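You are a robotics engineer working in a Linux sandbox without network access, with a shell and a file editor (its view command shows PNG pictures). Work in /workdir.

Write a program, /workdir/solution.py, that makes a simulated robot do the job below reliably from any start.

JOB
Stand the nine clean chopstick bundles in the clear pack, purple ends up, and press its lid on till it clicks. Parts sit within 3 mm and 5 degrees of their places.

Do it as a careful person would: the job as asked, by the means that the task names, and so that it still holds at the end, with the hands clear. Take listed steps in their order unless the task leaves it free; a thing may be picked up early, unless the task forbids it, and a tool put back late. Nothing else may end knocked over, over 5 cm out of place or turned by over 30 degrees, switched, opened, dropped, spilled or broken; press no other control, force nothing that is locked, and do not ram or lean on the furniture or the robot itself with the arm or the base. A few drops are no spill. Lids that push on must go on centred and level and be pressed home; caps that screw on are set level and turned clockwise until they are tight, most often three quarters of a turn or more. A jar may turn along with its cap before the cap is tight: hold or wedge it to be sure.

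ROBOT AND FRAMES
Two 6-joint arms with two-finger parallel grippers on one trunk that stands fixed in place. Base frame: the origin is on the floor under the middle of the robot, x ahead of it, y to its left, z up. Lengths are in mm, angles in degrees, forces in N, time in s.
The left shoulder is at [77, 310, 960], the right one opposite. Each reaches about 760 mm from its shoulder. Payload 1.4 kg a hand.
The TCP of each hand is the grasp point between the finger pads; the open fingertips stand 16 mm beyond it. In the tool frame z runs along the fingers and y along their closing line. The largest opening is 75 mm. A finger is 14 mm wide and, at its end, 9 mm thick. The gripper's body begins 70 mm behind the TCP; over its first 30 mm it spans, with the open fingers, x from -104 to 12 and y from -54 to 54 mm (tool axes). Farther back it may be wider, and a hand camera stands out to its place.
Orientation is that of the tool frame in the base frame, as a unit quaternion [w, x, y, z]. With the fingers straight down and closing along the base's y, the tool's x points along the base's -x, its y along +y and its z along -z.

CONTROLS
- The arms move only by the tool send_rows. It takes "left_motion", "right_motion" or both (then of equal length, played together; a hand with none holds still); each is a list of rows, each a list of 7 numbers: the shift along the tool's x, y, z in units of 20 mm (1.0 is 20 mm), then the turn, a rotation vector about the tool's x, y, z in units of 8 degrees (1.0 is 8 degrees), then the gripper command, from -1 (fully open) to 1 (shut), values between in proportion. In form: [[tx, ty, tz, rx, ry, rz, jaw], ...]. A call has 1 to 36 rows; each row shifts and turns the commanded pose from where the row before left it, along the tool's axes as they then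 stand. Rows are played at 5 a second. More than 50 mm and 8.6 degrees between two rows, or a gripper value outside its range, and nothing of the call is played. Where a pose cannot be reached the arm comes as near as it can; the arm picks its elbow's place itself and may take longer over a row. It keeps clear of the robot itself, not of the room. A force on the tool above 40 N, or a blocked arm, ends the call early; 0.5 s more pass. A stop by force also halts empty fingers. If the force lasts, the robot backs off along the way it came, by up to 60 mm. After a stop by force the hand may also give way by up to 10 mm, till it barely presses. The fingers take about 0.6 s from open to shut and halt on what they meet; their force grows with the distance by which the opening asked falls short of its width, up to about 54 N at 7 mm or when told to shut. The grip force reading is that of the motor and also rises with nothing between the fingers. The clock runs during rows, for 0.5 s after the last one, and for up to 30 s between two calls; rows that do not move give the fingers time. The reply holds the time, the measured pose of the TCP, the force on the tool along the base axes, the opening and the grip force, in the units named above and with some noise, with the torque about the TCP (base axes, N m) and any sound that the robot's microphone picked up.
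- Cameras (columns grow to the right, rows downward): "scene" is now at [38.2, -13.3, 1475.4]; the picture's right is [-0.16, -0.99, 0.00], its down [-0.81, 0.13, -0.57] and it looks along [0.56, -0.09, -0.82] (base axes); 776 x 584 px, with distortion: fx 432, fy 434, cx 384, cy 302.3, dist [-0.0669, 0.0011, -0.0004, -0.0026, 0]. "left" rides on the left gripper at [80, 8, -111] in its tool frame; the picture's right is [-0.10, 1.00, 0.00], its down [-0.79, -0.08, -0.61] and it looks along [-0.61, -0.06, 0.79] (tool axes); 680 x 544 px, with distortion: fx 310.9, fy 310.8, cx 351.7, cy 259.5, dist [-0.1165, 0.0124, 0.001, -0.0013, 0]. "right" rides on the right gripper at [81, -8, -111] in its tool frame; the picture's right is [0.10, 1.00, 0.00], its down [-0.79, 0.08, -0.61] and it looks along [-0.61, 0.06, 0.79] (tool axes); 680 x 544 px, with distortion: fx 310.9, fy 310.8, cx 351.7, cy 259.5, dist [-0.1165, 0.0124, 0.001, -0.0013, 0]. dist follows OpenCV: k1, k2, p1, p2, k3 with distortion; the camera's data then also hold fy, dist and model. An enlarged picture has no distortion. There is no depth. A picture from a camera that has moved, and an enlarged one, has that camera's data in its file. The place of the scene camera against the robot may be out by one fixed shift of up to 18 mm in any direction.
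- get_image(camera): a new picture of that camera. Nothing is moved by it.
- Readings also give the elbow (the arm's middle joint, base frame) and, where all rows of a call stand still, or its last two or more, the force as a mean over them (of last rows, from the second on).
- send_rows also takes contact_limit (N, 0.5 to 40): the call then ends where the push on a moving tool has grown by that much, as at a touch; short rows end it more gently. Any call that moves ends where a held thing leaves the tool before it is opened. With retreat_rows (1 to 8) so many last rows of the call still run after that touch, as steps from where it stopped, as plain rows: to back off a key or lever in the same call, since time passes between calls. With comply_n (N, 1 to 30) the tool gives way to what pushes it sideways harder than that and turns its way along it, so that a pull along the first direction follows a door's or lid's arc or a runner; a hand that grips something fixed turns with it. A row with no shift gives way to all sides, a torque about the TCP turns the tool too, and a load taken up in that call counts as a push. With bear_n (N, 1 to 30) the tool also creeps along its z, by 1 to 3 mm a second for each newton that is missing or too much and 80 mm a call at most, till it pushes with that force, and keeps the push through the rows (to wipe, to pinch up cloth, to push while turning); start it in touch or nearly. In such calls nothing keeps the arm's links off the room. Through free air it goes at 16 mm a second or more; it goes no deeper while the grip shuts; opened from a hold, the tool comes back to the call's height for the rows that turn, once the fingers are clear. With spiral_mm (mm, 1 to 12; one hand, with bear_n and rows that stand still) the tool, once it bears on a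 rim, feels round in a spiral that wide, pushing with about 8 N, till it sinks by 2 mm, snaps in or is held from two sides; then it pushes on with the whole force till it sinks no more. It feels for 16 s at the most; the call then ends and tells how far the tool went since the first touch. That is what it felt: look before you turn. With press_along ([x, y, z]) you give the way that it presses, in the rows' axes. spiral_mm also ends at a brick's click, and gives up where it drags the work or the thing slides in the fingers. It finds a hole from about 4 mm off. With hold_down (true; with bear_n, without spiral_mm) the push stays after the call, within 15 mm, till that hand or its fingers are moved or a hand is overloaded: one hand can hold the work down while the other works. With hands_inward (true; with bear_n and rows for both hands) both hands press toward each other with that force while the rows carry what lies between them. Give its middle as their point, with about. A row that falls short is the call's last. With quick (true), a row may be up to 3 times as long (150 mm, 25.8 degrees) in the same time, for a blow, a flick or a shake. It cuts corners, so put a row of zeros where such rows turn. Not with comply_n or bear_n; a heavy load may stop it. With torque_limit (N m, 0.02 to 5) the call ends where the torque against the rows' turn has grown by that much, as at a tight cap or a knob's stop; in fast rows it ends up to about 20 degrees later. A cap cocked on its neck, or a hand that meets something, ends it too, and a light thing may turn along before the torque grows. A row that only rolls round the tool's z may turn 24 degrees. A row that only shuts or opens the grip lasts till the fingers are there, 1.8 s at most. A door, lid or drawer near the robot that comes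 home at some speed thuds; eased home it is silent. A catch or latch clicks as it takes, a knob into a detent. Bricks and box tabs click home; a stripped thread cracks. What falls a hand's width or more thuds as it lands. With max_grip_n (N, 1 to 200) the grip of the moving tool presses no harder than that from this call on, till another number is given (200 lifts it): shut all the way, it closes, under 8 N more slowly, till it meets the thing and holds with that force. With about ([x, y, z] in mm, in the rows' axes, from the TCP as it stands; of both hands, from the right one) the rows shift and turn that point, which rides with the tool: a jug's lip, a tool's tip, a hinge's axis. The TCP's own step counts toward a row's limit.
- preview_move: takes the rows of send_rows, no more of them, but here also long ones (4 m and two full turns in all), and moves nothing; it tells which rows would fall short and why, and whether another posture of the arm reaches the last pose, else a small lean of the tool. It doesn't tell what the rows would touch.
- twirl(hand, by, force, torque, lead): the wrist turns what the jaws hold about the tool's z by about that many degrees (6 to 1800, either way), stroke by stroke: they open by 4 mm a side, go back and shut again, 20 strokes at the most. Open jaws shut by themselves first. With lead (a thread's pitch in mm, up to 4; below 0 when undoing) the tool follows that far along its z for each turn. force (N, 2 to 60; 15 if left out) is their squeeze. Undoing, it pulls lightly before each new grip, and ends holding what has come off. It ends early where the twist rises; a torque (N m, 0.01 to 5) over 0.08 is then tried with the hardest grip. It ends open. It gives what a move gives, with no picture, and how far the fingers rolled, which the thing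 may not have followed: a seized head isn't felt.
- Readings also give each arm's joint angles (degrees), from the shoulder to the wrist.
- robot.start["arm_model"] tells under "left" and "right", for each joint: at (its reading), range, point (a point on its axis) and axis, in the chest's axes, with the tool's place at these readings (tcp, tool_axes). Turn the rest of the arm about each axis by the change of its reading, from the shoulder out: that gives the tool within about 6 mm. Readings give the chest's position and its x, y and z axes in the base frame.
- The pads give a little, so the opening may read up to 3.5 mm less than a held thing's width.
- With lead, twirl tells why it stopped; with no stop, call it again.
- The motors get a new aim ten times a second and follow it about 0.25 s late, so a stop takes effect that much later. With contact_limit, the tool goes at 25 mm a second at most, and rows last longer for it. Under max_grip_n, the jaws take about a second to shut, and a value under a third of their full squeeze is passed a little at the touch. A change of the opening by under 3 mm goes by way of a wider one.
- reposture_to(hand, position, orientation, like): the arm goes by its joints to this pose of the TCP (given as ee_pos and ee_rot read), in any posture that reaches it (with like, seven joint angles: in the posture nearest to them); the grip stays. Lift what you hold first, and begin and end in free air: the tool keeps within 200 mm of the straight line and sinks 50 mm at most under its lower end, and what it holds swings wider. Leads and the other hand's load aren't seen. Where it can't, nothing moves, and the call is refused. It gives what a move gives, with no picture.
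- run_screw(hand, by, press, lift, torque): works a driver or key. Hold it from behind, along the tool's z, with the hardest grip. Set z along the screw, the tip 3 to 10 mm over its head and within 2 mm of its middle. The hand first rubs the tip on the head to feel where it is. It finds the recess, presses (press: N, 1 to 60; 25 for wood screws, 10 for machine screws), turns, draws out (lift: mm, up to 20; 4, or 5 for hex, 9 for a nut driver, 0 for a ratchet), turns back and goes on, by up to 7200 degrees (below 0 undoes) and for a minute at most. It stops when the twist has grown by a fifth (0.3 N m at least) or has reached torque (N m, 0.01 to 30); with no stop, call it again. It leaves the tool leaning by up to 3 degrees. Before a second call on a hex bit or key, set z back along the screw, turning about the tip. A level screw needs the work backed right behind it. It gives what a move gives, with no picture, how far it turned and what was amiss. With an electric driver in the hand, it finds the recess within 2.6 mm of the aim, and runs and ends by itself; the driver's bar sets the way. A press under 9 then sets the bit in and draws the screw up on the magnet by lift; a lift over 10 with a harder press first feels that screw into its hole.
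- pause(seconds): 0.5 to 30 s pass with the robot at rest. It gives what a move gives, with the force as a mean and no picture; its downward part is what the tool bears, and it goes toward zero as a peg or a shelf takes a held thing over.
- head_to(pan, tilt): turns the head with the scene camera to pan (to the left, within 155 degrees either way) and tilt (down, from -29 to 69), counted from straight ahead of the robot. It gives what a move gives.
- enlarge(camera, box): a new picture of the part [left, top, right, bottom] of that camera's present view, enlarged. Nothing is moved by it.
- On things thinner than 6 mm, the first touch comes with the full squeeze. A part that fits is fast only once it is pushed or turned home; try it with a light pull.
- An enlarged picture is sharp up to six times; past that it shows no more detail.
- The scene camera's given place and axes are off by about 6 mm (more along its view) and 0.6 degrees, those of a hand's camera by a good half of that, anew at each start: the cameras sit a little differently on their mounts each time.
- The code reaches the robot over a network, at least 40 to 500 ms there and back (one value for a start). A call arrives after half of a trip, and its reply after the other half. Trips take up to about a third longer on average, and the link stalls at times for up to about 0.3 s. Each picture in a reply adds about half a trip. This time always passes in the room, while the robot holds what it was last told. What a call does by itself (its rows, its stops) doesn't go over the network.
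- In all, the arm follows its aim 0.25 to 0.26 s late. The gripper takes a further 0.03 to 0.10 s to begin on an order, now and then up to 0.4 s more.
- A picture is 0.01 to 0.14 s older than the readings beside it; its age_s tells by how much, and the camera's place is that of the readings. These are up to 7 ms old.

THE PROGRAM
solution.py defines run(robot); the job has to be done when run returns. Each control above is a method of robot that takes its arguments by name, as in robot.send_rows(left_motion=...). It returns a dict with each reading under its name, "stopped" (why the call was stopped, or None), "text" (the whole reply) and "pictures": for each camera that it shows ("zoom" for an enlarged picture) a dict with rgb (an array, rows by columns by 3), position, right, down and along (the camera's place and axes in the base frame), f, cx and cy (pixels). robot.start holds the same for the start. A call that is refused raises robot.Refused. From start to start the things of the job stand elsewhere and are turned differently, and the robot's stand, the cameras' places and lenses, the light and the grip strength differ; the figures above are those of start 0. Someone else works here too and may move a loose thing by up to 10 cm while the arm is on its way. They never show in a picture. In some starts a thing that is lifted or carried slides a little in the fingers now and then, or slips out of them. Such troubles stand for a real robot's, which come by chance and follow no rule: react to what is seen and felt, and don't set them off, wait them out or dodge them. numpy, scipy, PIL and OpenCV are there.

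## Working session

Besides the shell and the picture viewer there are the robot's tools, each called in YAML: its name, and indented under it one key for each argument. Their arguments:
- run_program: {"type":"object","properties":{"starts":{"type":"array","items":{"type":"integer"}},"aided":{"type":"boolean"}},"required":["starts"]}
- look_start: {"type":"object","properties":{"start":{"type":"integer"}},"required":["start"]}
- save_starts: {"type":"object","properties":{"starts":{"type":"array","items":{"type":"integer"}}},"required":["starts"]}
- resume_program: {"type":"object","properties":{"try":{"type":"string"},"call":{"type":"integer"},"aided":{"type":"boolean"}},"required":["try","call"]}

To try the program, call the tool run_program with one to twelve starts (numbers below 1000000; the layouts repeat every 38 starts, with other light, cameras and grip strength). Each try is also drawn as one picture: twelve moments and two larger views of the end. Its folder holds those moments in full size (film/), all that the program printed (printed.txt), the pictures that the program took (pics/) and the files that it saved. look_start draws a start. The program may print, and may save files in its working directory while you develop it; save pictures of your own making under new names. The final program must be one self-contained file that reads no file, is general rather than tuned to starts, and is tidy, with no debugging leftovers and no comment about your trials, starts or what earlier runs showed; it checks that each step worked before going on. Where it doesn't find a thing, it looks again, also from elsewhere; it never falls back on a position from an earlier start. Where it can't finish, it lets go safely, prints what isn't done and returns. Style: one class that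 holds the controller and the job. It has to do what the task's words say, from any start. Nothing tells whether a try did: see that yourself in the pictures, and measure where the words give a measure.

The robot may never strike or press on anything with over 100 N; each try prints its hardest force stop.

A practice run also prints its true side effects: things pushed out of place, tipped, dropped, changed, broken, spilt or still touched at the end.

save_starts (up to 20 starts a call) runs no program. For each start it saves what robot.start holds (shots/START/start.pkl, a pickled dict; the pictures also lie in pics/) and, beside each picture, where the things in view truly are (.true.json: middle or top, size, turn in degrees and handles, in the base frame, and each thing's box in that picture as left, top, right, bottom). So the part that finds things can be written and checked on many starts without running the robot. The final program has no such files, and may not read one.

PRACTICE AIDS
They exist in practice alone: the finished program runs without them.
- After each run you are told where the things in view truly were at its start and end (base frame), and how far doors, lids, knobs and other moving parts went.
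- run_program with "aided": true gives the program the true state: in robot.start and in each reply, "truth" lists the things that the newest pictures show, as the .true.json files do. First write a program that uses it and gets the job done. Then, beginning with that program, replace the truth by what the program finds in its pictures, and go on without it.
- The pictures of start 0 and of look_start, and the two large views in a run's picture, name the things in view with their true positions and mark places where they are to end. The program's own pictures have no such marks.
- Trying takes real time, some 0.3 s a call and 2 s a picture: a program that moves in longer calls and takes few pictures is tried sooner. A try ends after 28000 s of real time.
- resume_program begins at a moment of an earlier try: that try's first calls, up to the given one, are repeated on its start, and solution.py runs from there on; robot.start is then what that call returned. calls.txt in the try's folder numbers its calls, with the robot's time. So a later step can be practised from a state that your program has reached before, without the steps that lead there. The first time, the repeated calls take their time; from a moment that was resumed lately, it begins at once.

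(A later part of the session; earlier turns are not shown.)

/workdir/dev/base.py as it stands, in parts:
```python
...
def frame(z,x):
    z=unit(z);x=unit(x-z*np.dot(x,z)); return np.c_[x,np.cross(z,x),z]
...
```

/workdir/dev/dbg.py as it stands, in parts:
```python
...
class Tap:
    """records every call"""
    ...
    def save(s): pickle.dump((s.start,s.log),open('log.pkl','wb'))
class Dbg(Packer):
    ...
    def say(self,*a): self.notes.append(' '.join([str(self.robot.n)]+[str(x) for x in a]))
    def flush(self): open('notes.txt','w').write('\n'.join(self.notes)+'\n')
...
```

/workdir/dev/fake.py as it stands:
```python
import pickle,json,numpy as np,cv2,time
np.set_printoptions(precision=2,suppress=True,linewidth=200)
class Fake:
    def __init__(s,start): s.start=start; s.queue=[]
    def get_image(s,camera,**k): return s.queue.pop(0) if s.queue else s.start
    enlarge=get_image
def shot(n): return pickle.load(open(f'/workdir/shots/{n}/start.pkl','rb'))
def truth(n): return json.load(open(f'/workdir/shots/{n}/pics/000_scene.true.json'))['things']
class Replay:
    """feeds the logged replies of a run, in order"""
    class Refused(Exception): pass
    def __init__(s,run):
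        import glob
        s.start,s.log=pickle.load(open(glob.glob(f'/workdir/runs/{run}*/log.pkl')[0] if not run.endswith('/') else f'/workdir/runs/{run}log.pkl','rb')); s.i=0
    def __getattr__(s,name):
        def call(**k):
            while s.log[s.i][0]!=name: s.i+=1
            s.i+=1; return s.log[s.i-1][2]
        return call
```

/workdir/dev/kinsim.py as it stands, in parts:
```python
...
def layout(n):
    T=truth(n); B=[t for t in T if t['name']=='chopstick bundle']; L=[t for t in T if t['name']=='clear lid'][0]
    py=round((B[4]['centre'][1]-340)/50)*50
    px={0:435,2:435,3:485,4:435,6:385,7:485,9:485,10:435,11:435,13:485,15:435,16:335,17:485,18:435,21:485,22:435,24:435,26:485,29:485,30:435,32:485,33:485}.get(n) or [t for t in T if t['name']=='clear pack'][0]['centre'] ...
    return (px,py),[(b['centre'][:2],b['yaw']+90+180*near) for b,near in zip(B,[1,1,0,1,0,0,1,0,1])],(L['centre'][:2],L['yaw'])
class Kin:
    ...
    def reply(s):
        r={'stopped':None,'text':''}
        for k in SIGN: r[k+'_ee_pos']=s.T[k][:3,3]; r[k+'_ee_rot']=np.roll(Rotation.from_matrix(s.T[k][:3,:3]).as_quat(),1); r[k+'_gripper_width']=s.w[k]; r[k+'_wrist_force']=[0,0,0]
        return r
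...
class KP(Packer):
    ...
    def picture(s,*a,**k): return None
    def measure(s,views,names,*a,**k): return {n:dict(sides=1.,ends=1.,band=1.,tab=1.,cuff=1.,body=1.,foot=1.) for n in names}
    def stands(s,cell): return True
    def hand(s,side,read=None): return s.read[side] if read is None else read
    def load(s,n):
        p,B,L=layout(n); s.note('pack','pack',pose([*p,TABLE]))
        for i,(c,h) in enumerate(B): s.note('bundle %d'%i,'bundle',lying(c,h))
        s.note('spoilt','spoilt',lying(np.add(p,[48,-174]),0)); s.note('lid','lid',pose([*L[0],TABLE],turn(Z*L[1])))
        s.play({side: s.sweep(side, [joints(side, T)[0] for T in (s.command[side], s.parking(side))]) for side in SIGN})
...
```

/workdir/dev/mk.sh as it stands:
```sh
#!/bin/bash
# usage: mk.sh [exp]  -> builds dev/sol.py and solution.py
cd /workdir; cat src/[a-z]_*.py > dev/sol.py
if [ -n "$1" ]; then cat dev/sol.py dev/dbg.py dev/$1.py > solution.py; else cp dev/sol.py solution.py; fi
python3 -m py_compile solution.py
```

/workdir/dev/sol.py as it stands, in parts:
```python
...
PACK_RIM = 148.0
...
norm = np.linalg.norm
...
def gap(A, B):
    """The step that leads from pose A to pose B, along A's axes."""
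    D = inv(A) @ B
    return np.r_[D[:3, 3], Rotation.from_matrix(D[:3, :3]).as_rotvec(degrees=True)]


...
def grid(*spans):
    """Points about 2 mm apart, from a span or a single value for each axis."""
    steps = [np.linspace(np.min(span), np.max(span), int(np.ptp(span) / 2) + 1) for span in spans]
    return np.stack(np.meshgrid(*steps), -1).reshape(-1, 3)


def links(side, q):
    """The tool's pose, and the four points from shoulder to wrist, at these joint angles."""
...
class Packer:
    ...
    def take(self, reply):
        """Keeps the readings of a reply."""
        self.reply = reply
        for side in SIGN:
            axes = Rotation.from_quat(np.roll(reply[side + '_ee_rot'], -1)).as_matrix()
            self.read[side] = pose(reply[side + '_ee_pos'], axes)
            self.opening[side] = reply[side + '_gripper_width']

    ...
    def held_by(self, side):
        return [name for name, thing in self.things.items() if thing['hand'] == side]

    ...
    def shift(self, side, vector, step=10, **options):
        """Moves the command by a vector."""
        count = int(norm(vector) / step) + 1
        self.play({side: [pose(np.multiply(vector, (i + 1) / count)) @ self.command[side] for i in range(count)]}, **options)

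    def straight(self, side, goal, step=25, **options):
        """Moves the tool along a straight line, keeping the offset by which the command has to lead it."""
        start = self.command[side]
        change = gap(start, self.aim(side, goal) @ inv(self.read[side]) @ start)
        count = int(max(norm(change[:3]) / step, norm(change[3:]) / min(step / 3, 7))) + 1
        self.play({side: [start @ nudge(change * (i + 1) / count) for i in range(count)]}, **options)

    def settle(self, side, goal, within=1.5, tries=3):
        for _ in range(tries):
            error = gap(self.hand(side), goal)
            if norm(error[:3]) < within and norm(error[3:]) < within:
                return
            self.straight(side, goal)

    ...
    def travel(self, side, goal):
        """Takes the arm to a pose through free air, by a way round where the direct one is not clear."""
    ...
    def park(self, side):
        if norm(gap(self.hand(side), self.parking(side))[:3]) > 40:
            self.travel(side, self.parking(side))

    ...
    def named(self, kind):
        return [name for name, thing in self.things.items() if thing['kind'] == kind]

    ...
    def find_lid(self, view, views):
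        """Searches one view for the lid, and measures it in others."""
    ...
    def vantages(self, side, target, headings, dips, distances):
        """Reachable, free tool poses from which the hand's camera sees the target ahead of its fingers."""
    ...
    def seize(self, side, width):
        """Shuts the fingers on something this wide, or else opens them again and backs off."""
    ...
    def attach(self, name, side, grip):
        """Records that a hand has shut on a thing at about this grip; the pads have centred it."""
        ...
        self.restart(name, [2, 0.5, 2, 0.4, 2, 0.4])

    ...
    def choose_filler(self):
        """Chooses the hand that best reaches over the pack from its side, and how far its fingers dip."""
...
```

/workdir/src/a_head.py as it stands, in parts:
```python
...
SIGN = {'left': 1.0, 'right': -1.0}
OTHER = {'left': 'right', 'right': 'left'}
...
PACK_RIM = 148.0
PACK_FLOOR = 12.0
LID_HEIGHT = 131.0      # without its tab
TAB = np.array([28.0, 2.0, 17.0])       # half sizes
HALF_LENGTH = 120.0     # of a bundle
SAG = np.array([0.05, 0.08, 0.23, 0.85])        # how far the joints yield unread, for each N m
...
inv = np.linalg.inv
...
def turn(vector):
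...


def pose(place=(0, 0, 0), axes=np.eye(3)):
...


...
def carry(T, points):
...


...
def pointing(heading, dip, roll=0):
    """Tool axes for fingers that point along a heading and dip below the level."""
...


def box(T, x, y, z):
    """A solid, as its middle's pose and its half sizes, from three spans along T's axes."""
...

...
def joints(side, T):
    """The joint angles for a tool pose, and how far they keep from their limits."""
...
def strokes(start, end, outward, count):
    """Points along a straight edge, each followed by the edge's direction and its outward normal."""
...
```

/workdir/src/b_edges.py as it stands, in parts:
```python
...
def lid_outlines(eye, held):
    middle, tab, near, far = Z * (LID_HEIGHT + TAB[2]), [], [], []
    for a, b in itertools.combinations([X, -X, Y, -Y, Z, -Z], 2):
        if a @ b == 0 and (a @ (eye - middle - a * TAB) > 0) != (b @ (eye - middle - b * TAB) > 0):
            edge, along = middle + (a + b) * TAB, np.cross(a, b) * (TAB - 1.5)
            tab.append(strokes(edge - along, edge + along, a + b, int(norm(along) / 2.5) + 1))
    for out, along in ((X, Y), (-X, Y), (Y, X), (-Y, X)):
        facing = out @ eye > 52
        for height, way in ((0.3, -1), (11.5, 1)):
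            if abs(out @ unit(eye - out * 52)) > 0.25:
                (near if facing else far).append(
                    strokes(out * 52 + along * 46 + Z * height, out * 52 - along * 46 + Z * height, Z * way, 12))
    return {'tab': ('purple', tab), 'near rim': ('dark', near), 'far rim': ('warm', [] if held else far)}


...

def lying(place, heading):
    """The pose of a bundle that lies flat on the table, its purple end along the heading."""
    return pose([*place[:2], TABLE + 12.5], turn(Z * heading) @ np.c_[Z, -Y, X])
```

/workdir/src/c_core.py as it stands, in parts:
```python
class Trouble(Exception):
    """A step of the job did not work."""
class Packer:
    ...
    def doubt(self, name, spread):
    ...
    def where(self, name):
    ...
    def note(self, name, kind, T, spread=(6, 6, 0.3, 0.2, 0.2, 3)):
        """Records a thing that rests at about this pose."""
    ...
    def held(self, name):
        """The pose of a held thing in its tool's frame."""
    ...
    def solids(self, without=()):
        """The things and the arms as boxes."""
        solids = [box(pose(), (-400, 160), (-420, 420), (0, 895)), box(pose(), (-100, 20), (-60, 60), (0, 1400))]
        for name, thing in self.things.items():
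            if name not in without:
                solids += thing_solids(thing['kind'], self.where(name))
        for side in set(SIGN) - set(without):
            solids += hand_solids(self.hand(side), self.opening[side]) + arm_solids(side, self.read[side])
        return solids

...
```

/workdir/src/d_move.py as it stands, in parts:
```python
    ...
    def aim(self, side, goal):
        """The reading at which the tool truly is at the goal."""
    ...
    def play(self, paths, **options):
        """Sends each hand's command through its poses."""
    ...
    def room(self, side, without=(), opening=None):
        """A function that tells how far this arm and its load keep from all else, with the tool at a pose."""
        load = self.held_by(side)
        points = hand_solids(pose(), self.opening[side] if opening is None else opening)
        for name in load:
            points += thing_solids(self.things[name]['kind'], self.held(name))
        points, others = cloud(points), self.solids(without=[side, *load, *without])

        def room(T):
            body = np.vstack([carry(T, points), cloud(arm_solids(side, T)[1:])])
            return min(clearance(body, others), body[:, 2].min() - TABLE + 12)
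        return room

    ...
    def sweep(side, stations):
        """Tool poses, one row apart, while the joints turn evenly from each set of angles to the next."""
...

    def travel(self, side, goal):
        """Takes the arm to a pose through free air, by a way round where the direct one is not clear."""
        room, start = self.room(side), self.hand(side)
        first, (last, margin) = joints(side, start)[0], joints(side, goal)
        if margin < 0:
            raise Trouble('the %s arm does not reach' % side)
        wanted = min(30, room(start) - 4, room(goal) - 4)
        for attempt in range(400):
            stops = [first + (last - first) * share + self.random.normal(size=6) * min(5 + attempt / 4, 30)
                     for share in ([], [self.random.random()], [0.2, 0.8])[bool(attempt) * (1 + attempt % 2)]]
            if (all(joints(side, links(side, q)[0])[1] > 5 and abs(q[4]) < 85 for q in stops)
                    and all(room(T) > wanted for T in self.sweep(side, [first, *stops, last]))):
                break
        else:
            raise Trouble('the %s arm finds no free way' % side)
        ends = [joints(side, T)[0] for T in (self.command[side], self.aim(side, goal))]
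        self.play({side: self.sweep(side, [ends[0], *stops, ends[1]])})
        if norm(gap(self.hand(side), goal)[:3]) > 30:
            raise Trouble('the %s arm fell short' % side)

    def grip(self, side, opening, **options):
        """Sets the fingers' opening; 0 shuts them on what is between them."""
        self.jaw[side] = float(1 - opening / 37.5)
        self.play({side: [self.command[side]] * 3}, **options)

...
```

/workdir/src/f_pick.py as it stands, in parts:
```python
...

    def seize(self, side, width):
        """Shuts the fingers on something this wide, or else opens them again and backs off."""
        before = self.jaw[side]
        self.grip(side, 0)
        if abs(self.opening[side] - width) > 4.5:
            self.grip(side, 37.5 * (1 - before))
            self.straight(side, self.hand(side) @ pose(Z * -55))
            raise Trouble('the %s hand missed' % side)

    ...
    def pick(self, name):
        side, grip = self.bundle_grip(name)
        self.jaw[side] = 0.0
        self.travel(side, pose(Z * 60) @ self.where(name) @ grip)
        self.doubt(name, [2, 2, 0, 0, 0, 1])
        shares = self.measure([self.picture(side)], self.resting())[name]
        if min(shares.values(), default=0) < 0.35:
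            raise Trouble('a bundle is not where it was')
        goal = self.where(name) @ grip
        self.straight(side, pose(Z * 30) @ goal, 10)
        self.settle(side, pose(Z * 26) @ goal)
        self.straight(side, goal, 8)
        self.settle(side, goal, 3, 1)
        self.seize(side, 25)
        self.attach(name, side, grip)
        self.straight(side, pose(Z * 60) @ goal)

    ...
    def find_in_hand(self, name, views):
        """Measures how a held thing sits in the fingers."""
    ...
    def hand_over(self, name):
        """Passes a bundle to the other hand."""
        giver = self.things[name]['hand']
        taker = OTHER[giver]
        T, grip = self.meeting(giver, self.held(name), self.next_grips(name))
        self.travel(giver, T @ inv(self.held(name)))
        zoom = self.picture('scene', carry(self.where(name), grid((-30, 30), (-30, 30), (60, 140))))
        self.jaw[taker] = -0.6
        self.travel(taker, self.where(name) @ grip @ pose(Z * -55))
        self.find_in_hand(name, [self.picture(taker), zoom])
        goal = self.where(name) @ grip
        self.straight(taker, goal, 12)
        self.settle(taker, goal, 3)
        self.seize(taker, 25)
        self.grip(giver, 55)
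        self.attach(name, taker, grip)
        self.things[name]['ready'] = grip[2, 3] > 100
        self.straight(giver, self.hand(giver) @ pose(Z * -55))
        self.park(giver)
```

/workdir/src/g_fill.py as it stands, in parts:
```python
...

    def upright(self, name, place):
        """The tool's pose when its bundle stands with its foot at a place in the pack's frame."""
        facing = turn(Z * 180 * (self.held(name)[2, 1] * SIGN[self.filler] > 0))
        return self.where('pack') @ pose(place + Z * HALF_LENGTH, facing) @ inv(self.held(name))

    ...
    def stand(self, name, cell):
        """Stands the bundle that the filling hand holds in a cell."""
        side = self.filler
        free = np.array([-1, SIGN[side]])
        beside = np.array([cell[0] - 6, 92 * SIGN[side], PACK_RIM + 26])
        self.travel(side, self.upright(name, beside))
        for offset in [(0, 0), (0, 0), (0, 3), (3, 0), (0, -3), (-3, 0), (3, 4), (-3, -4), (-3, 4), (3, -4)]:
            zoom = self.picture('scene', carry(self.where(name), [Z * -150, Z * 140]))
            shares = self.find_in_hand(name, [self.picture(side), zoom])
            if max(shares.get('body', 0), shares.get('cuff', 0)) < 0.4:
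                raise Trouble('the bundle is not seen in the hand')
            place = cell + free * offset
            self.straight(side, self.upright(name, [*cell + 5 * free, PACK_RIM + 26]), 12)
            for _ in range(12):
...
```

```bash
cd /workdir; python3 - <<'E'
s=open('src/c_core.py').read()
s=s.replace("""        for name, thing in self.things.items():
            if name not in without:
                solids += thing""","""        if 'pack' in self.things:
            solids.append(box(self.where('pack'), (CARDS, CARDS + 300), (-700, 700), (0, 270)))
        for name, thing in self.things.items():
            if name not in without:
                solids += thing""")
open('src/c_core.py','w').write(s)
s=open('src/a_head.py').read()
s=s.replace("HALF_LENGTH =","CARDS = 320.0           # how far behind the pack the instruction cards stand\nHALF_LENGTH =")
s=s.replace("PACK_FLOOR = 12.0\n","PACK_FLOOR = 12.0\nLID_SEAT = 130.0\n")
open('src/a_head.py','w').write(s)
s=open('src/b_edges.py').read()
s=s.replace("""    return {'tab': ('purple', tab), 'near rim'""","""        if facing and abs(along @ eye) < out @ eye:
            corners += [strokes(out * 52 + way * 52 + Z * 2, out * 52 + way * 52 + Z * 10, way, 5)
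                        for way in (along, -along) if way @ eye < 52]
    return {'tab': ('purple', tab), 'corners': ('dark', corners), 'near rim'""").replace("middle, tab, near, far = Z * (LID_HEIGHT + TAB[2]), [], [], []","middle, tab, near, far, corners = Z * (LID_HEIGHT + TAB[2]), [], [], [], []")
open('src/b_edges.py','w').write(s)
E
cat > src/h_lid.py <<'E'

    # ------------------------------------------------------------------ closing the pack

    def over_pack(self, height, aside=0):
        """The lid's pose at a height over the pack, its tab across the rows and its x away from the filling hand."""
        side = SIGN[self.filler]
        return self.where('pack') @ pose([0, aside * side, height], turn(Z * -90 * side))

    def closing_dips(self):
        """How far the fingers that hold the tab may dip, if they are to put the lid on."""
        return [dip for dip in (2, 8, 15, 25, 35) if all(
            joints(self.filler, self.over_pack(*place) @ tab_grip(0, dip))[1] > 8
            for place in ((LID_SEAT - 15, 0), (280, 0), (280, 125)))]

    def lid_grips(self, T):
        """The ways to take the lid at a pose, best first, as (cost, hand, twist, grip, opening, fit for closing)."""
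        choices, dips = [], self.closing_dips()
        for side, heading, dip, twist in itertools.product(
                SIGN, (0, 90, 180, 270), (2, 8, 15, 25, 35, 50, 65, 80), (0, 10, -10, 20, -20, 30, -30)):
            by_ends, grip = heading % 180 > 0, tab_grip(heading, dip)
            margin = min(joints(side, T @ pose(Z * up, turn(Z * twist)) @ grip @ pose(Z * -back))[1]
                         for up, back in ((0, 0), (30, 0), (10, 55)))
            if margin > 4 and not (by_ends and abs(twist) > 10):
                closes = side == self.filler and not by_ends and dip in dips
                cost = 60 * (not closes) + 20 * by_ends + abs(twist) + 150 / margin + abs(dip - 12) / 5
                choices.append((cost, side, twist, grip, 75 if by_ends else 36 + abs(twist), closes))
        return sorted(choices, key=lambda choice: choice[0])

    def lid_grip(self, T):
        """The best of those ways that has room."""
        choices = self.lid_grips(T)
        rooms = {(side, opening): self.room(side, ['lid', OTHER[side]], opening)
                 for side, opening in {(choice[1], choice[4]) for choice in choices}}
        for wanted in (18, 8):
            for cost, side, twist, grip, opening, closes in choices:
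                tool = T @ pose(axes=turn(Z * twist)) @ grip
                if all(rooms[side, opening](tool @ pose(Z * -back)) > wanted for back in (0, 55)):
                    return side, twist, grip, opening, closes
        raise Trouble('no hand reaches the lid')

    def look_at_lid(self):
        """Measures the lid from the sides with the hands' cameras, and searches for it if it is not there."""
        for side, heading in itertools.product((self.filler, OTHER[self.filler]), (-60, -35)):
            target = carry(self.where('lid'), Z * 90) if 'lid' in self.things else carry(self.where('pack'), [170, 0, 90])
            for T in itertools.islice(self.vantages(side, target, np.add(heading, (0, 10, -10)) * SIGN[side], (30, 40, 50), (330, 380, 280)), 1):
                self.travel(side, T)
                view = self.picture(side)
                if 'lid' in self.things:
                    self.doubt('lid', [3, 3, 0, 0, 0, 2])
                    shares = self.measure([view], ['lid'], rough=True)['lid']
                    if shares.get('tab', 0) > 0.55 and max(shares.get('near rim', 0), shares.get('far rim', 0)) > 0.4:
                        return
                    del self.things['lid']
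                if self.find_lid(view, [view]):
                    return
            if heading == -35:
                self.park(side)
        raise Trouble('the lid is not found')

    def pick_lid(self):
        self.look_at_lid()
        side, twist, grip, opening, closes = self.lid_grip(self.where('lid'))
        self.park(OTHER[side])
        twisted = pose(axes=turn(Z * twist)) @ grip
        self.jaw[side] = 1 - opening / 37.5
        self.travel(side, pose(Z * 8) @ self.where('lid') @ twisted @ pose(Z * -55))
        self.doubt('lid', [1.5, 1.5, 0, 0, 0, 1])
        if self.measure([self.picture(side)], ['lid'])['lid'].get('tab', 1) < 0.35:
            raise Trouble('the lid is not where it was')
        goal = self.where('lid') @ twisted
        self.straight(side, pose(Z * 4) @ goal @ pose(Z * -45), 10)
        self.straight(side, pose(Z * 2) @ goal, 8)
        self.settle(side, goal, 2, 2)
        self.seize(side, 2 * TAB[0] if opening == 75 else 2 * TAB[1])
        self.attach('lid', side, grip)
        self.things['lid']['ready'] = closes
        self.shift(side, Z * 45)

    def set_down(self, name, poses, worth=lambda T: 0):
        """Puts a held thing on the table at the best of these poses that is free and within reach."""
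        side = self.things[name]['hand']
        grip, room = inv(self.held(name)), self.room(side, [OTHER[side]])
        margins = [min(joints(side, pose(Z * up) @ T @ grip @ pose(Z * -back))[1] for up, back in ((0, 0), (50, 0), (0, 55)))
                   for T in poses]
        choices = sorted(((min(margin, 25) + worth(T), T) for margin, T in zip(margins, poses) if margin > 5),
                         key=lambda choice: -choice[0])
        for value, T in choices:
            if all(room(pose(Z * up) @ T @ grip) > 10 + up / 4 for up in (2, 50)):
                self.travel(side, pose(Z * 45) @ T @ grip)
                self.straight(side, pose(Z * 12) @ T @ grip, 8)
                self.straight(side, pose(Z * -3) @ T @ grip, 4)
                T = self.where(name) @ inv(T) @ T
                self.grip(side, min(self.opening[side] + 25, 75))
                self.note(name, self.things[name]['kind'], pose([*T[:2, 3], choices[0][1][2, 3]], T[:3, :3]), (3, 3, 0.3, 0.2, 0.2, 3))
                self.straight(side, pose(Z * 12) @ self.hand(side) @ pose(Z * -55))
                return
        raise Trouble('there is no room to put it down')

    def table_places(self):
        pack = self.where('pack')
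        return [carry(pack, [x, y, 0]) for x in range(0, 200, 40) for y in range(-280, 281, 40)]

    def move_lid(self):
        """Stands the lid where the filling hand can take it for closing."""
        dips = self.closing_dips()

        def worth(T):
            return 2 * max(min(25, *(joints(self.filler, T @ tab_grip(heading, dip) @ pose(Z * -back))[1] for back in (0, 55)))
                           for heading in (0, 180) for dip in dips)

        now = np.degrees(np.arctan2(*self.where('lid')[1::-1, 0]))
        headings = [-SIGN[self.filler] * angle + half for angle in (45, 60, 75) for half in (0, 180)]
        self.set_down('lid', [pose(place, turn(Z * heading)) for place in self.table_places() for heading in headings
                              if (place - self.where('pack')[:3, 3]) @ [0.4, SIGN[self.filler], 0] > 60], worth)
E
python3 - <<'E'
s=open('/workdir/src/b_edges.py').read()
s=s.replace('''def lying(''','''def tab_grip(heading, dip):
    """The pose, in the lid's frame, of a tool that holds the tab."""
    return pose(Z * (LID_HEIGHT + 20), pointing(heading, dip))


def lying(''')
open('/workdir/src/b_edges.py','w').write(s)
E
dev/mk.sh; cd dev; cat > kinlid.py <<'E'
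from kinsim import *
def one(n):
    R=Kin(n); P=KP(R); P.load(n); P.choose_filler(); s=SIGN[P.filler]; t=time.time(); o=[n,layout(n)[0],P.filler[0],P.closing_dips(),'yaw',layout(n)[2][1]]
    for b in P.named('bundle'): del P.things[b]
    for i,c in enumerate(itertools.product((31,0,-31),repeat=2)): P.note('cell %d'%i,'standing',P.where('pack')@pose([*c,132]))
    P.look_at_lid=lambda:0; g0=P.lid_grip
    def lg(T):
        r=g0(T); o.append('%s tw%d dip%d op%d'%(r[0][0],r[1],np.degrees(np.arcsin(-r[2][2,2])),r[3])); R.thing=56 if r[3]==75 else 4; return r
    P.lid_grip=lg
    try:
        for k in range(3):
            P.pick_lid()
            if P.things['lid']['ready']: break
            P.move_lid(); o.append((P.where('lid')[:2,3]-P.where('pack')[:2,3]).round())
    except Trouble as e: o+=['TROUBLE',e]
    print(*o,'%.0fs'%(time.time()-t),flush=True)
if __name__=='__main__':
    import sys
    from multiprocessing import Pool
    Pool(2).map(one,list(map(int,sys.argv[1:])) or range(38),1)
E
sed -i "s/dict(sides=1.,/dict({'near rim':1.},sides=1.,/" kinsim.py; export OMP_NUM_THREADS=1 OPENBLAS_NUM_THREADS=1; python3 kinlid.py | sort -n
```

```text
0 (435, -50) l [8, 15] yaw -27.0 l tw-30 dip15 op66 0s
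1 (385.0, -150) l [2, 8, 15] yaw 98.0 l tw0 dip1 op36 1s
4 (435, 50) r [8, 15] yaw 16.0 r tw20 dip7 op56 1s
5 (435.0, -100) l [2, 8, 15] yaw 83.0 l tw30 dip1 op66 0s
6 (385, 50) r [2, 8, 15, 25] yaw -58.0 r tw-30 dip7 op66 0s
7 (485, 50) r [8] yaw 178.0 r tw-10 dip7 op75 [ 160. -280.] r tw0 dip7 op36 3s
8 (335.0, -100) l [2, 8, 15, 25] yaw -101.0 l tw0 dip15 op36 0s
9 (485, 50) r [8] yaw 4.0 r tw30 dip7 op66 0s
10 (435, -50) l [8, 15] yaw 26.0 l tw0 dip15 op75 [160. 200.] l tw0 dip15 op36 1s
11 (435, -50) l [8, 15] yaw 164.0 l tw-30 dip15 op66 0s
12 (385.0, -150) l [2, 8, 15] yaw -98.0 l tw20 dip1 op56 0s
13 (485, -100) l [2, 8] yaw -89.0 l tw20 dip1 op56 0s
14 (435.0, -150) l [2, 8] yaw -66.0 l tw0 dip1 op36 0s
15 (435, -100) l [2, 8, 15] yaw 19.0 l tw0 dip7 op75 [160. 280.] l tw0 dip15 op36 3s
16 (335, -50) l [2, 8, 15, 25] yaw -89.0 l tw0 dip15 op36 0s
18 (435, -100) l [2, 8, 15] yaw 163.0 l tw-30 dip15 op66 0s
19 (385.0, -50) l [2, 8, 15, 25] yaw 118.0 l tw0 dip15 op36 1s
20 (435.0, -100) l [2, 8, 15] yaw 90.0 r tw-20 dip7 op56 TROUBLE there is no room to put it down 1s
21 (485, -100) l [2, 8] yaw -33.0 l tw-10 dip1 op46 0s
22 (435, -50) l [8, 15] yaw -151.0 r tw10 dip15 op46 TROUBLE there is no room to put it down 1s
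23 (385.0, 50) r [2, 8, 15, 25] yaw -1.0 r tw0 dip15 op75 [  80. -280.] r tw0 dip24 op36 4s
24 (435, -100) l [2, 8, 15] yaw -56.0 l tw0 dip7 op36 1s
25 (435.0, -150) l [2, 8] yaw -106.0 r tw0 dip24 op36 TROUBLE the right arm finds no free way 9s
26 (485, -100) l [2, 8] yaw -152.0 r tw20 dip15 op56 TROUBLE there is no room to put it down 1s
27 (335.0, -50) l [2, 8, 15, 25] yaw -87.0 l tw0 dip15 op36 1s
28 (385.0, -150) l [2, 8, 15] yaw -168.0 l tw0 dip15 op75 [120. 200.] l tw0 dip15 op36 5s
29 (485, -100) l [2, 8] yaw -104.0 r tw0 dip1 op36 TROUBLE there is no room to put it down 1s
30 (435, -100) l [2, 8, 15] yaw -178.0 r tw-10 dip7 op75 [  0. 160.] l tw0 dip15 op36 4s
32 (485, 50) r [8] yaw -97.0 r tw-20 dip7 op56 0s
33 (485, -150) l [2] yaw -110.0 r tw0 dip15 op36 TROUBLE there is no room to put it down 1s
34 (385.0, -100) l [2, 8, 15, 25] yaw 96.0 l tw0 dip15 op36 0s
36 (435.0, -100) l [2, 8, 15] yaw 15.0 r tw20 dip35 op56 [  0. 240.] l tw0 dip15 op36 1s
37 (385.0, 50) r [2, 8, 15, 25] yaw 14.0 r tw20 dip15 op56 1smultiprocessing.pool.RemoteTraceback: 
"""
Traceback (most recent call last):
  File "/workdir/dev/kinlid.py", line 14, in one
    P.move_lid(); o.append((P.where('lid')[:2,3]-P.where('pack')[:2,3]).round())
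    ~~~~~~~~~~^^
  File "/workdir/dev/sol.py", line 1067, in move_lid
    self.set_down('lid', [pose(place, turn(Z * heading)) for place in self.table_places() for heading in headings
    ~~~~~~~~~~~~~^^^^^^^^^^^^^^^^^^^^^^^^^^^^^^^^^^^^^^^^^^^^^^^^^^^^^^^^^^^^^^^^^^^^^^^^^^^^^^^^^^^^^^^^^^^^^^^^
  File "/workdir/dev/sol.py", line 1039, in set_down
    choices = sorted(((min(margin, 25) + worth(T), T) for margin, T in zip(margins, poses) if margin > 5),
  File "/workdir/dev/sol.py", line 1039, in <genexpr>
    choices = sorted(((min(margin, 25) + worth(T), T) for margin, T in zip(margins, poses) if margin > 5),
                                         ~~~~~^^^
  File "/workdir/dev/sol.py", line 1062, in worth
    return 2 * max(min(25, *(joints(self.filler, T @ tab_grip(heading, dip) @ pose(Z * -back))[1] for back in (0, 55)))
               ~~~^^^^^^^^^^^^^^^^^^^^^^^^^^^^^^^^^^^^^^^^^^^^^^^^^^^^^^^^^^^^^^^^^^^^^^^^^^^^^^^^^^^^^^^^^^^^^^^^^^^^^
ValueError: max() iterable argument is empty
"""

The above exception was the direct cause of the following exception:

Traceback (most recent call last):
  File "/workdir/dev/kinlid.py", line 20, in <module>
    Pool(2).map(one,list(map(int,sys.argv[1:])) or range(38),1)
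    ~~~~~~~~~~~^^^^^^^^^^^^^^^^^^^^^^^^^^^^^^^^^^^^^^^^^^^^^^^^
ValueError: max() iterable argument is empty
```

```bash
cd /workdir; python3 - <<'E'
s=open('src/d_move.py').read()
a=s.index("    def travel("); b=s.index("    def grip(")
s=s[:a]+'''    def route(self, side, goal, tries=600):
        """The joint angles through which the arm gets to a pose in free air, or None."""
        room, start = self.room(side), self.hand(side)
        first, (last, margin) = joints(side, start)[0], joints(side, goal)
        wanted = min(30, room(start) - 4, room(goal) - 4)
        for attempt in range(tries if margin > 0 else 0):
            stops = [first + (last - first) * share + self.random.normal(size=6) * min(5 + attempt / 4, 30)
                     for share in ([], [self.random.random()], [0.2, 0.8])[bool(attempt) * (1 + attempt % 2)]]
            if (all(joints(side, links(side, q)[0])[1] > 5 and abs(q[4]) < 85 for q in stops)
                    and all(room(T) > wanted - attempt // 200 * 0.2 * abs(wanted)
                            for T in self.sweep(side, [first, *stops, last]))):
                return stops
        return None

    def travel(self, side, goal, stops=None):
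        """Takes the arm to a pose, by a way round where the direct one is not clear."""
        stops = self.route(side, goal) if stops is None else stops
        if stops is None:
            raise Trouble('the %s arm finds no free way' % side)
        first, last = (joints(side, T)[0] for T in (self.command[side], self.aim(side, goal)))
        self.play({side: self.sweep(side, [first, *stops, last])})
        if norm(gap(self.hand(side), goal)[:3]) > 30:
            raise Trouble('the %s arm fell short' % side)

'''+s[b:]
open('src/d_move.py','w').write(s)

s=open('src/h_lid.py').read()
s=s.replace('''        return self.where('pack') @ pose([0, aside * side, height], turn(Z * -90 * side))''','''        return self.where('pack') @ pose([0, aside * side, height], turn(Z * (aside / 7 - 90) * side))''')
s=s.replace("[1] > 8\n","[1] > 6\n")
a=s.index("    def set_down(")
s=s[:a]+'''    def set_down(self, name, poses, worth=lambda T: 0, fit=lambda T: True):
        """Puts a held thing on the table at the best of these poses that is free and within reach."""
        side, here = self.things[name]['hand'], self.where(name)
        grip, room = inv(self.held(name)), self.room(side, [OTHER[side]])
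        choices = []
        for T in poses:
            margin = joints(side, T @ grip)[1]
            if margin > 5:
                margin = min(margin, *(joints(side, tool)[1] for tool in (pose(Z * 50) @ T @ grip, T @ grip @ pose(Z * -55))))
            if margin > 5:
                choices.append((min(margin, 20) + worth(T) - norm((T - here)[:2, 3]) / 25, T))
        for value, T in sorted(choices, key=lambda choice: -choice[0]):
            if all(room(pose(Z * up) @ T @ grip) > 10 + up / 4 for up in (2, 50)) and fit(T):
                stops = self.route(side, pose(Z * 45) @ T @ grip, 100)
                if stops is not None:
                    break
        else:
            raise Trouble('there is no room to put it down')
        self.travel(side, pose(Z * 45) @ T @ grip, stops)
        self.straight(side, pose(Z * 12) @ T @ grip, 8)
        self.straight(side, pose(Z * -3) @ T @ grip, 4)
        self.grip(side, min(self.opening[side] + 25, 75))
        self.note(name, self.things[name]['kind'], T, (4, 4, 0.3, 0.2, 0.2, 3))
        self.straight(side, pose(Z * 12) @ self.hand(side) @ pose(Z * -55))

    def table_places(self):
        return [carry(self.where('pack'), [x, y, 0]) for x in range(0, 220, 35) for y in range(-270, 271, 30)]

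    def move_lid(self):
        """Stands the lid where the filling hand can take it for closing."""
        dips, side = self.closing_dips(), self.filler
        room = self.room(side, ['lid', *SIGN], 60)

        def tools(T):
            for heading, dip, twist in itertools.product((0, 180), dips[:2], (0, 15, -15, 28, -28)):
                tool = T @ tab_grip(heading + twist, dip)
                if tool[1, 2] * SIGN[side] < 0:
                    yield min(20, *(joints(side, tool @ pose(Z * -back))[1] for back in (0, 55))) - abs(twist) / 3, tool

        def fit(T):
            return any(ease > -2 and room(tool) > 18 and room(tool @ pose(Z * -55)) > 18 for ease, tool in tools(T))

        poses = [pose(place, turn(Z * heading)) for place in self.table_places() for heading in range(0, 360, 15)
                 if 35 < -heading * SIGN[side] % 180 < 125]
        self.set_down('lid', poses, lambda T: 2 * max((ease for ease, tool in tools(T)), default=-99), fit)
        self.park(OTHER[side])
'''
open('src/h_lid.py','w').write(s)
s=open('src/g_fill.py').read()
s=s.replace('''    def upright(self, name, place):''','''    def upright(self, name, place, swing=0):''').replace("facing = turn(Z * 180 * (self.held(name)[2, 1] * SIGN[self.filler] > 0))","side = SIGN[self.filler]\n        facing = turn(Z * (180 * (self.held(name)[2, 1] * side > 0) + swing * side))")
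s=s.replace("self.upright(name, beside)","self.upright(name, beside, 8)")
open('src/g_fill.py','w').write(s)
E
dev/mk.sh; cd dev; export OMP_NUM_THREADS=1 OPENBLAS_NUM_THREADS=1; python3 kinlid.py 2 3 17 31 35 20 22 25 26 29 33 7 10 23 28 30 36 | sort -n
```

```text
2 (435, 0) l [2, 8, 15] yaw 86.0 l tw10 dip15 op46 1s
3 (485, 0) l [2, 8] yaw -98.0 l tw20 dip7 op56 1s
7 (485, 50) r [2, 8] yaw 178.0 r tw-10 dip7 op75 TROUBLE there is no room to put it down 8s
10 (435, -50) l [2, 8, 15] yaw 26.0 l tw0 dip15 op75 TROUBLE there is no room to put it down 12s
17 (485, 0) l [2, 8] yaw 133.0 l tw0 dip7 op36 1s
20 (435.0, -100) l [2, 8, 15] yaw 90.0 r tw-20 dip7 op56 [210.  60.] l tw30 dip7 op66 4s
22 (435, -50) l [2, 8, 15] yaw -151.0 r tw10 dip15 op46 [140. -30.] l tw0 dip15 op36 4s
23 (385.0, 50) r [2, 8, 15, 25] yaw -1.0 r tw0 dip15 op75 TROUBLE there is no room to put it down 9s
25 (435.0, -150) l [2, 8] yaw -106.0 r tw0 dip24 op36 [210. -30.] l tw0 dip7 op36 14s
26 (485, -100) l [2, 8] yaw -152.0 r tw20 dip15 op56 [175.  60.] l tw30 dip1 op66 5s
28 (385.0, -150) l [2, 8, 15] yaw -168.0 l tw0 dip15 op75 TROUBLE there is no room to put it down 11s
29 (485, -100) l [2, 8] yaw -104.0 r tw0 dip1 op36 [175.  60.] l tw30 dip1 op66 4s
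30 (435, -100) l [2, 8, 15] yaw -178.0 r tw-10 dip7 op75 [210.   0.] l tw0 dip7 op36 8s
31 (435.0, 0) l [2, 8, 15] yaw 125.0 l tw0 dip15 op36 1s
33 (485, -150) l [2] yaw -110.0 r tw0 dip15 op36 TROUBLE there is no room to put it down 4s
35 (385.0, 0) l [2, 8, 15, 25] yaw -100.0 l tw20 dip15 op56 1s
36 (435.0, -100) l [2, 8, 15] yaw 15.0 r tw20 dip35 op56 [140. -60.] l tw20 dip1 op56 5s
```

```bash
cd /workdir; python3 - <<'E'
s=open('src/d_move.py').read()
s=s.replace("load = self.held_by(side)\n","load = [name for name in self.held_by(side) if name not in without]\n")
open('src/d_move.py','w').write(s)
s=open('src/h_lid.py').read()
s=s.replace("""            margin = min(joints(side, T @ pose(Z * up, turn(Z * twist)) @ grip @ pose(Z * -back))[1]
                         for up, back in ((0, 0), (30, 0), (10, 55)))""","""            margin = min(joints(side, T @ pose(Z * up, turn(Z * twist)) @ grip)[1] for up in (0, 50))""")
s=s.replace("all(rooms[side, opening](tool @ pose(Z * -back)) > wanted for back in (0, 55))","all(rooms[side, opening](pose(Z * up) @ tool) > wanted for up in (0, 50))")
s=s.replace("self.travel(side, pose(Z * 8) @ self.where('lid') @ twisted @ pose(Z * -55))","self.travel(side, pose(Z * 50) @ self.where('lid') @ twisted)")
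s=s.replace("""        self.straight(side, pose(Z * 4) @ goal @ pose(Z * -45), 10)
        self.straight(side, pose(Z * 2) @ goal, 8)
        self.settle(side, goal, 2, 2)
""","""        self.straight(side, pose(Z * 32) @ goal, 6)
        self.straight(side, pose(Z * 12) @ goal, 4)
        self.straight(side, goal, 3)
        self.settle(side, goal, 3, 1)
""")
s=s.replace("""            margin = joints(side, T @ grip)[1]
            if margin > 5:
                margin = min(margin, *(joints(side, tool)[1] for tool in (pose(Z * 50) @ T @ grip, T @ grip @ pose(Z * -55))))
""","""            margin = min(joints(side, pose(Z * up) @ T @ grip)[1] for up in (0, 50))
""")
s=s.replace("self.straight(side, pose(Z * 12) @ self.hand(side) @ pose(Z * -55))","self.shift(side, Z * 60)")
s=s.replace("yield min(20, *(joints(side, tool @ pose(Z * -back))[1] for back in (0, 55))) - abs(twist) / 3, tool","yield min(20, joints(side, tool)[1] - 6) - abs(twist) / 5, tool")
s=s.replace("any(ease > -2 and room(tool) > 18 and room(tool @ pose(Z * -55)) > 18 for","any(ease > -5 and joints(side, tool)[1] > 6 and room(tool) > 18 for")
s+='''
    def lid_over_pack(self):
        """Where the middle of the lid's rim is, in the pack's frame."""
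        return (inv(self.where('pack')) @ self.where('lid'))[:3, 3]

    def put_lid_on(self):
        side = self.filler

        def tool(height, aside=0):
            flip = turn(Z * 180 * (self.held('lid')[2, 0] < 0))
            return self.over_pack(height, aside) @ pose(axes=flip) @ inv(self.held('lid'))

        self.travel(side, tool(280, 125))
        zoom = self.picture('scene', carry(self.where('lid'), grid((-60, 60), (-60, 60), (-10, 175))[::97]))
        self.find_in_hand('lid', [self.picture(side), zoom])
        self.straight(side, tool(285), 12)
        self.settle(side, tool(278), 1, 1)
        for _ in range(40):
            rim = self.lid_over_pack()
            self.debug.append(('rim', rim, np.array(self.reply[side + '_wrist_force'])))
            if rim[2] < PACK_RIM + 8:
                break
            sink = 20 if PACK_RIM + 45 < rim[2] < 240 else 5
            self.shift(side, self.where('pack')[:3, :3] @ [*-0.8 * rim[:2], -sink], 3)
'''
open('src/h_lid.py','w').write(s)
s=open('src/f_pick.py').read()
s=s.replace("""            self.straight(side, self.hand(side) @ pose(Z * -55))
            raise Trouble('the %s hand missed'""","""            self.shift(side, away)
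            raise Trouble('the %s hand missed'""").replace("def seize(self, side, width):","def seize(self, side, width, away):").replace("self.seize(side, 25)","self.seize(side, 25, Z * 60)").replace("self.seize(taker, 25)","self.seize(taker, 25, goal[:3, 2] * -55)")
open('src/f_pick.py','w').write(s)
s=open('src/h_lid.py').read()
s=s.replace("else 2 * TAB[1])","else 2 * TAB[1], Z * 50)")
open('src/h_lid.py','w').write(s)
E
cat > dev/exp_g.py <<'E'
def resume(robot,run):
    t=Tap(robot); P=Dbg.__new__(Dbg); P.__dict__.update(pickle.load(open('/workdir/runs/%s/state.pkl'%run,'rb'))); P.robot=t; P.take(robot.start)
    P.whole=P.picture('scene'); return t,P
def dump(P,t):
    if P.debug: P.say(*[' '.join(str(np.round(x,1) if not isinstance(x,str) else x) for x in d) for d in P.debug]); P.debug.clear()
def tr(t):
    return [(x['name'][6:],x['centre'],x['yaw'],x['tilt']) for x in t.truth or [] if x['name'] in('clear lid','clear pack')]
def run(robot):
    t,P=resume(robot,'015_start0')
    try:
        while True:
            P.pick_lid(); P.say('picked',P.opening,tr(t))
            if P.things['lid']['ready']: break
            P.move_lid()
        P.put_lid_on(); dump(P,t); side=P.filler
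        def z(): P.picture('scene',carry(P.where('pack'),[[-60,-70,100],[-60,70,100],[-60,70,190]])); P.say('zoom',P.lid_over_pack(),P.reply[side+'_wrist_force'],tr(t))
        z()
        for k in range(4):
            P.shift(side,-Z*10,3); P.say(P.lid_over_pack(),P.reply[side+'_wrist_force'],[l for l in P.reply['text'].split('\n') if 'ound' in l])
        z()
    except Trouble as e: print('TROUBLE',e)
    finally: dump(P,t); P.flush(); t.save()
E
dev/mk.sh exp_g; cd dev; export OMP_NUM_THREADS=1 OPENBLAS_NUM_THREADS=1; python3 kinlid.py | sort -n | grep -v "op[0-9]* [0-9]s" ; tail -3 ../runs/015_start0/calls.txt ../runs/015_start4/calls.txt | cut -c1-150
```

```text
33 (485, -150) l [2] yaw -110.0 r tw0 dip15 op36 TROUBLE there is no room to put it down 3stail: option used in invalid context -- 3
```

```bash
cd /workdir; ls; ls src dev; wc -l src/*.py; tail -n 3 runs/015_start0/calls.txt; cat dev/mk.sh; cat dev/exp_g.py; cat dev/dbg.py
```

```text
__pycache__
dev
pics
runs
shots
solution.py
src
start0
dev:
base.py
boxcal.py
cal.pkl
calls.py
dbg.py
exp_a.py
exp_b.py
exp_c.py
exp_cal.py
exp_d.py
exp_e.py
exp_f.py
exp_g.py
exp_j.py
fake.py
ho.py
ik.py
kin.py
kinlid.py
kinsim.py
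l1.py
l2.py
l3.py
l4.py
l5.py
l6.py
mk.sh
mont.py
r1.py
r2.py
r3.py
r4.py
sol.py
t1.py
t2.py
t3.py
vis.py

src:
a_head.py
b_edges.py
c_core.py
d_move.py
e_survey.py
f_pick.py
g_fill.py
h_lid.py
i_work.py
  226 src/a_head.py
   95 src/b_edges.py
  228 src/c_core.py
  112 src/d_move.py
   69 src/e_survey.py
  141 src/f_pick.py
   88 src/g_fill.py
  146 src/h_lid.py
   28 src/i_work.py
 1133 total
454 893.0 s send_rows
455 897.8 s send_rows
456 897.9 s enlarge
#!/bin/bash
# usage: mk.sh [exp]  -> builds dev/sol.py and solution.py
cd /workdir; cat src/[a-z]_*.py > dev/sol.py
if [ -n "$1" ]; then cat dev/sol.py dev/dbg.py dev/$1.py > solution.py; else cp dev/sol.py solution.py; fi
python3 -m py_compile solution.py
def resume(robot,run):
    t=Tap(robot); P=Dbg.__new__(Dbg); P.__dict__.update(pickle.load(open('/workdir/runs/%s/state.pkl'%run,'rb'))); P.robot=t; P.take(robot.start)
    P.whole=P.picture('scene'); return t,P
def dump(P,t):
    if P.debug: P.say(*[' '.join(str(np.round(x,1) if not isinstance(x,str) else x) for x in d) for d in P.debug]); P.debug.clear()
def tr(t):
    return [(x['name'][6:],x['centre'],x['yaw'],x['tilt']) for x in t.truth or [] if x['name'] in('clear lid','clear pack')]
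def run(robot):
    t,P=resume(robot,'015_start0')
    try:
        while True:
            P.pick_lid(); P.say('picked',P.opening,tr(t))
            if P.things['lid']['ready']: break
            P.move_lid()
        P.put_lid_on(); dump(P,t); side=P.filler
        def z(): P.picture('scene',carry(P.where('pack'),[[-60,-70,100],[-60,70,100],[-60,70,190]])); P.say('zoom',P.lid_over_pack(),P.reply[side+'_wrist_force'],tr(t))
        z()
        for k in range(4):
            P.shift(side,-Z*10,3); P.say(P.lid_over_pack(),P.reply[side+'_wrist_force'],[l for l in P.reply['text'].split('\n') if 'ound' in l])
        z()
    except Trouble as e: print('TROUBLE',e)
    finally: dump(P,t); P.flush(); t.save()


import pickle, time
np.set_printoptions(precision=1, suppress=True, linewidth=200)
class Tap:
    """records every call"""
    def __init__(s, robot): s.robot=robot; s.start=robot.start; s.Refused=robot.Refused; s.n=0; s.log=[]; s.truth=robot.start.get('truth')
    def __getattr__(s, name):
        def call(**k):
            r=getattr(s.robot,name)(**k); s.n+=1; s.log.append((name,k,r))
            if r.get('truth'): s.truth=r['truth']
            return r
        return call
    def save(s): pickle.dump((s.start,s.log),open('log.pkl','wb'))
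class Dbg(Packer):
    debug=[]; notes=[]; shots=0
    def say(self,*a): self.notes.append(' '.join([str(self.robot.n)]+[str(x) for x in a]))
    def flush(self): open('notes.txt','w').write('\n'.join(self.notes)+'\n')
    def picture(self,camera,around=None):
        v=super().picture(camera,around); v['rgb']=np.asarray(list(self.robot.log[-1][2]['pictures'].values())[0]['rgb']); v['n']=self.robot.n; return v
    def measure(self,views,names,*a,**k):
        before={n:self.where(n) for n in names}
        r=super().measure(views,names,*a,**k)
        f=lambda d:' '.join('%s%d'%(k[:2],min(9,v*10)) for k,v in sorted(d.items()))
        if len(names)==1: self.say('measure',[v['camera'] for v in views],names[0],f(r[names[0]]),'moved',gap(before[names[0]],self.where(names[0])))
        else: self.say('measure',[v['camera'] for v in views],'|'.join(n[-2:].strip()+':'+''.join('%d'%min(9,v*10) for k,v in sorted(r[n].items())) for n in names))
        for v in views: cv2.imwrite('o_%03d.jpg'%v['n'],self.overlay(v,names))
        return r
    def overlay(self,view,names,file=None,k=2):
        im=cv2.resize(view['rgb'][...,::-1].copy(),None,fx=k,fy=k,interpolation=cv2.INTER_CUBIC)
        for s in self.sightings([view],names):
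            for p in project(view,s['eye'],s['points']):
                cv2.circle(im,tuple(np.int32((p*k+(k-1)/2)*16).tolist()),36,(0,0,255) if s['is_line'] else (0,170,0),-1,cv2.LINE_AA,4)
        if file: cv2.imwrite(file,im)
        return im
```

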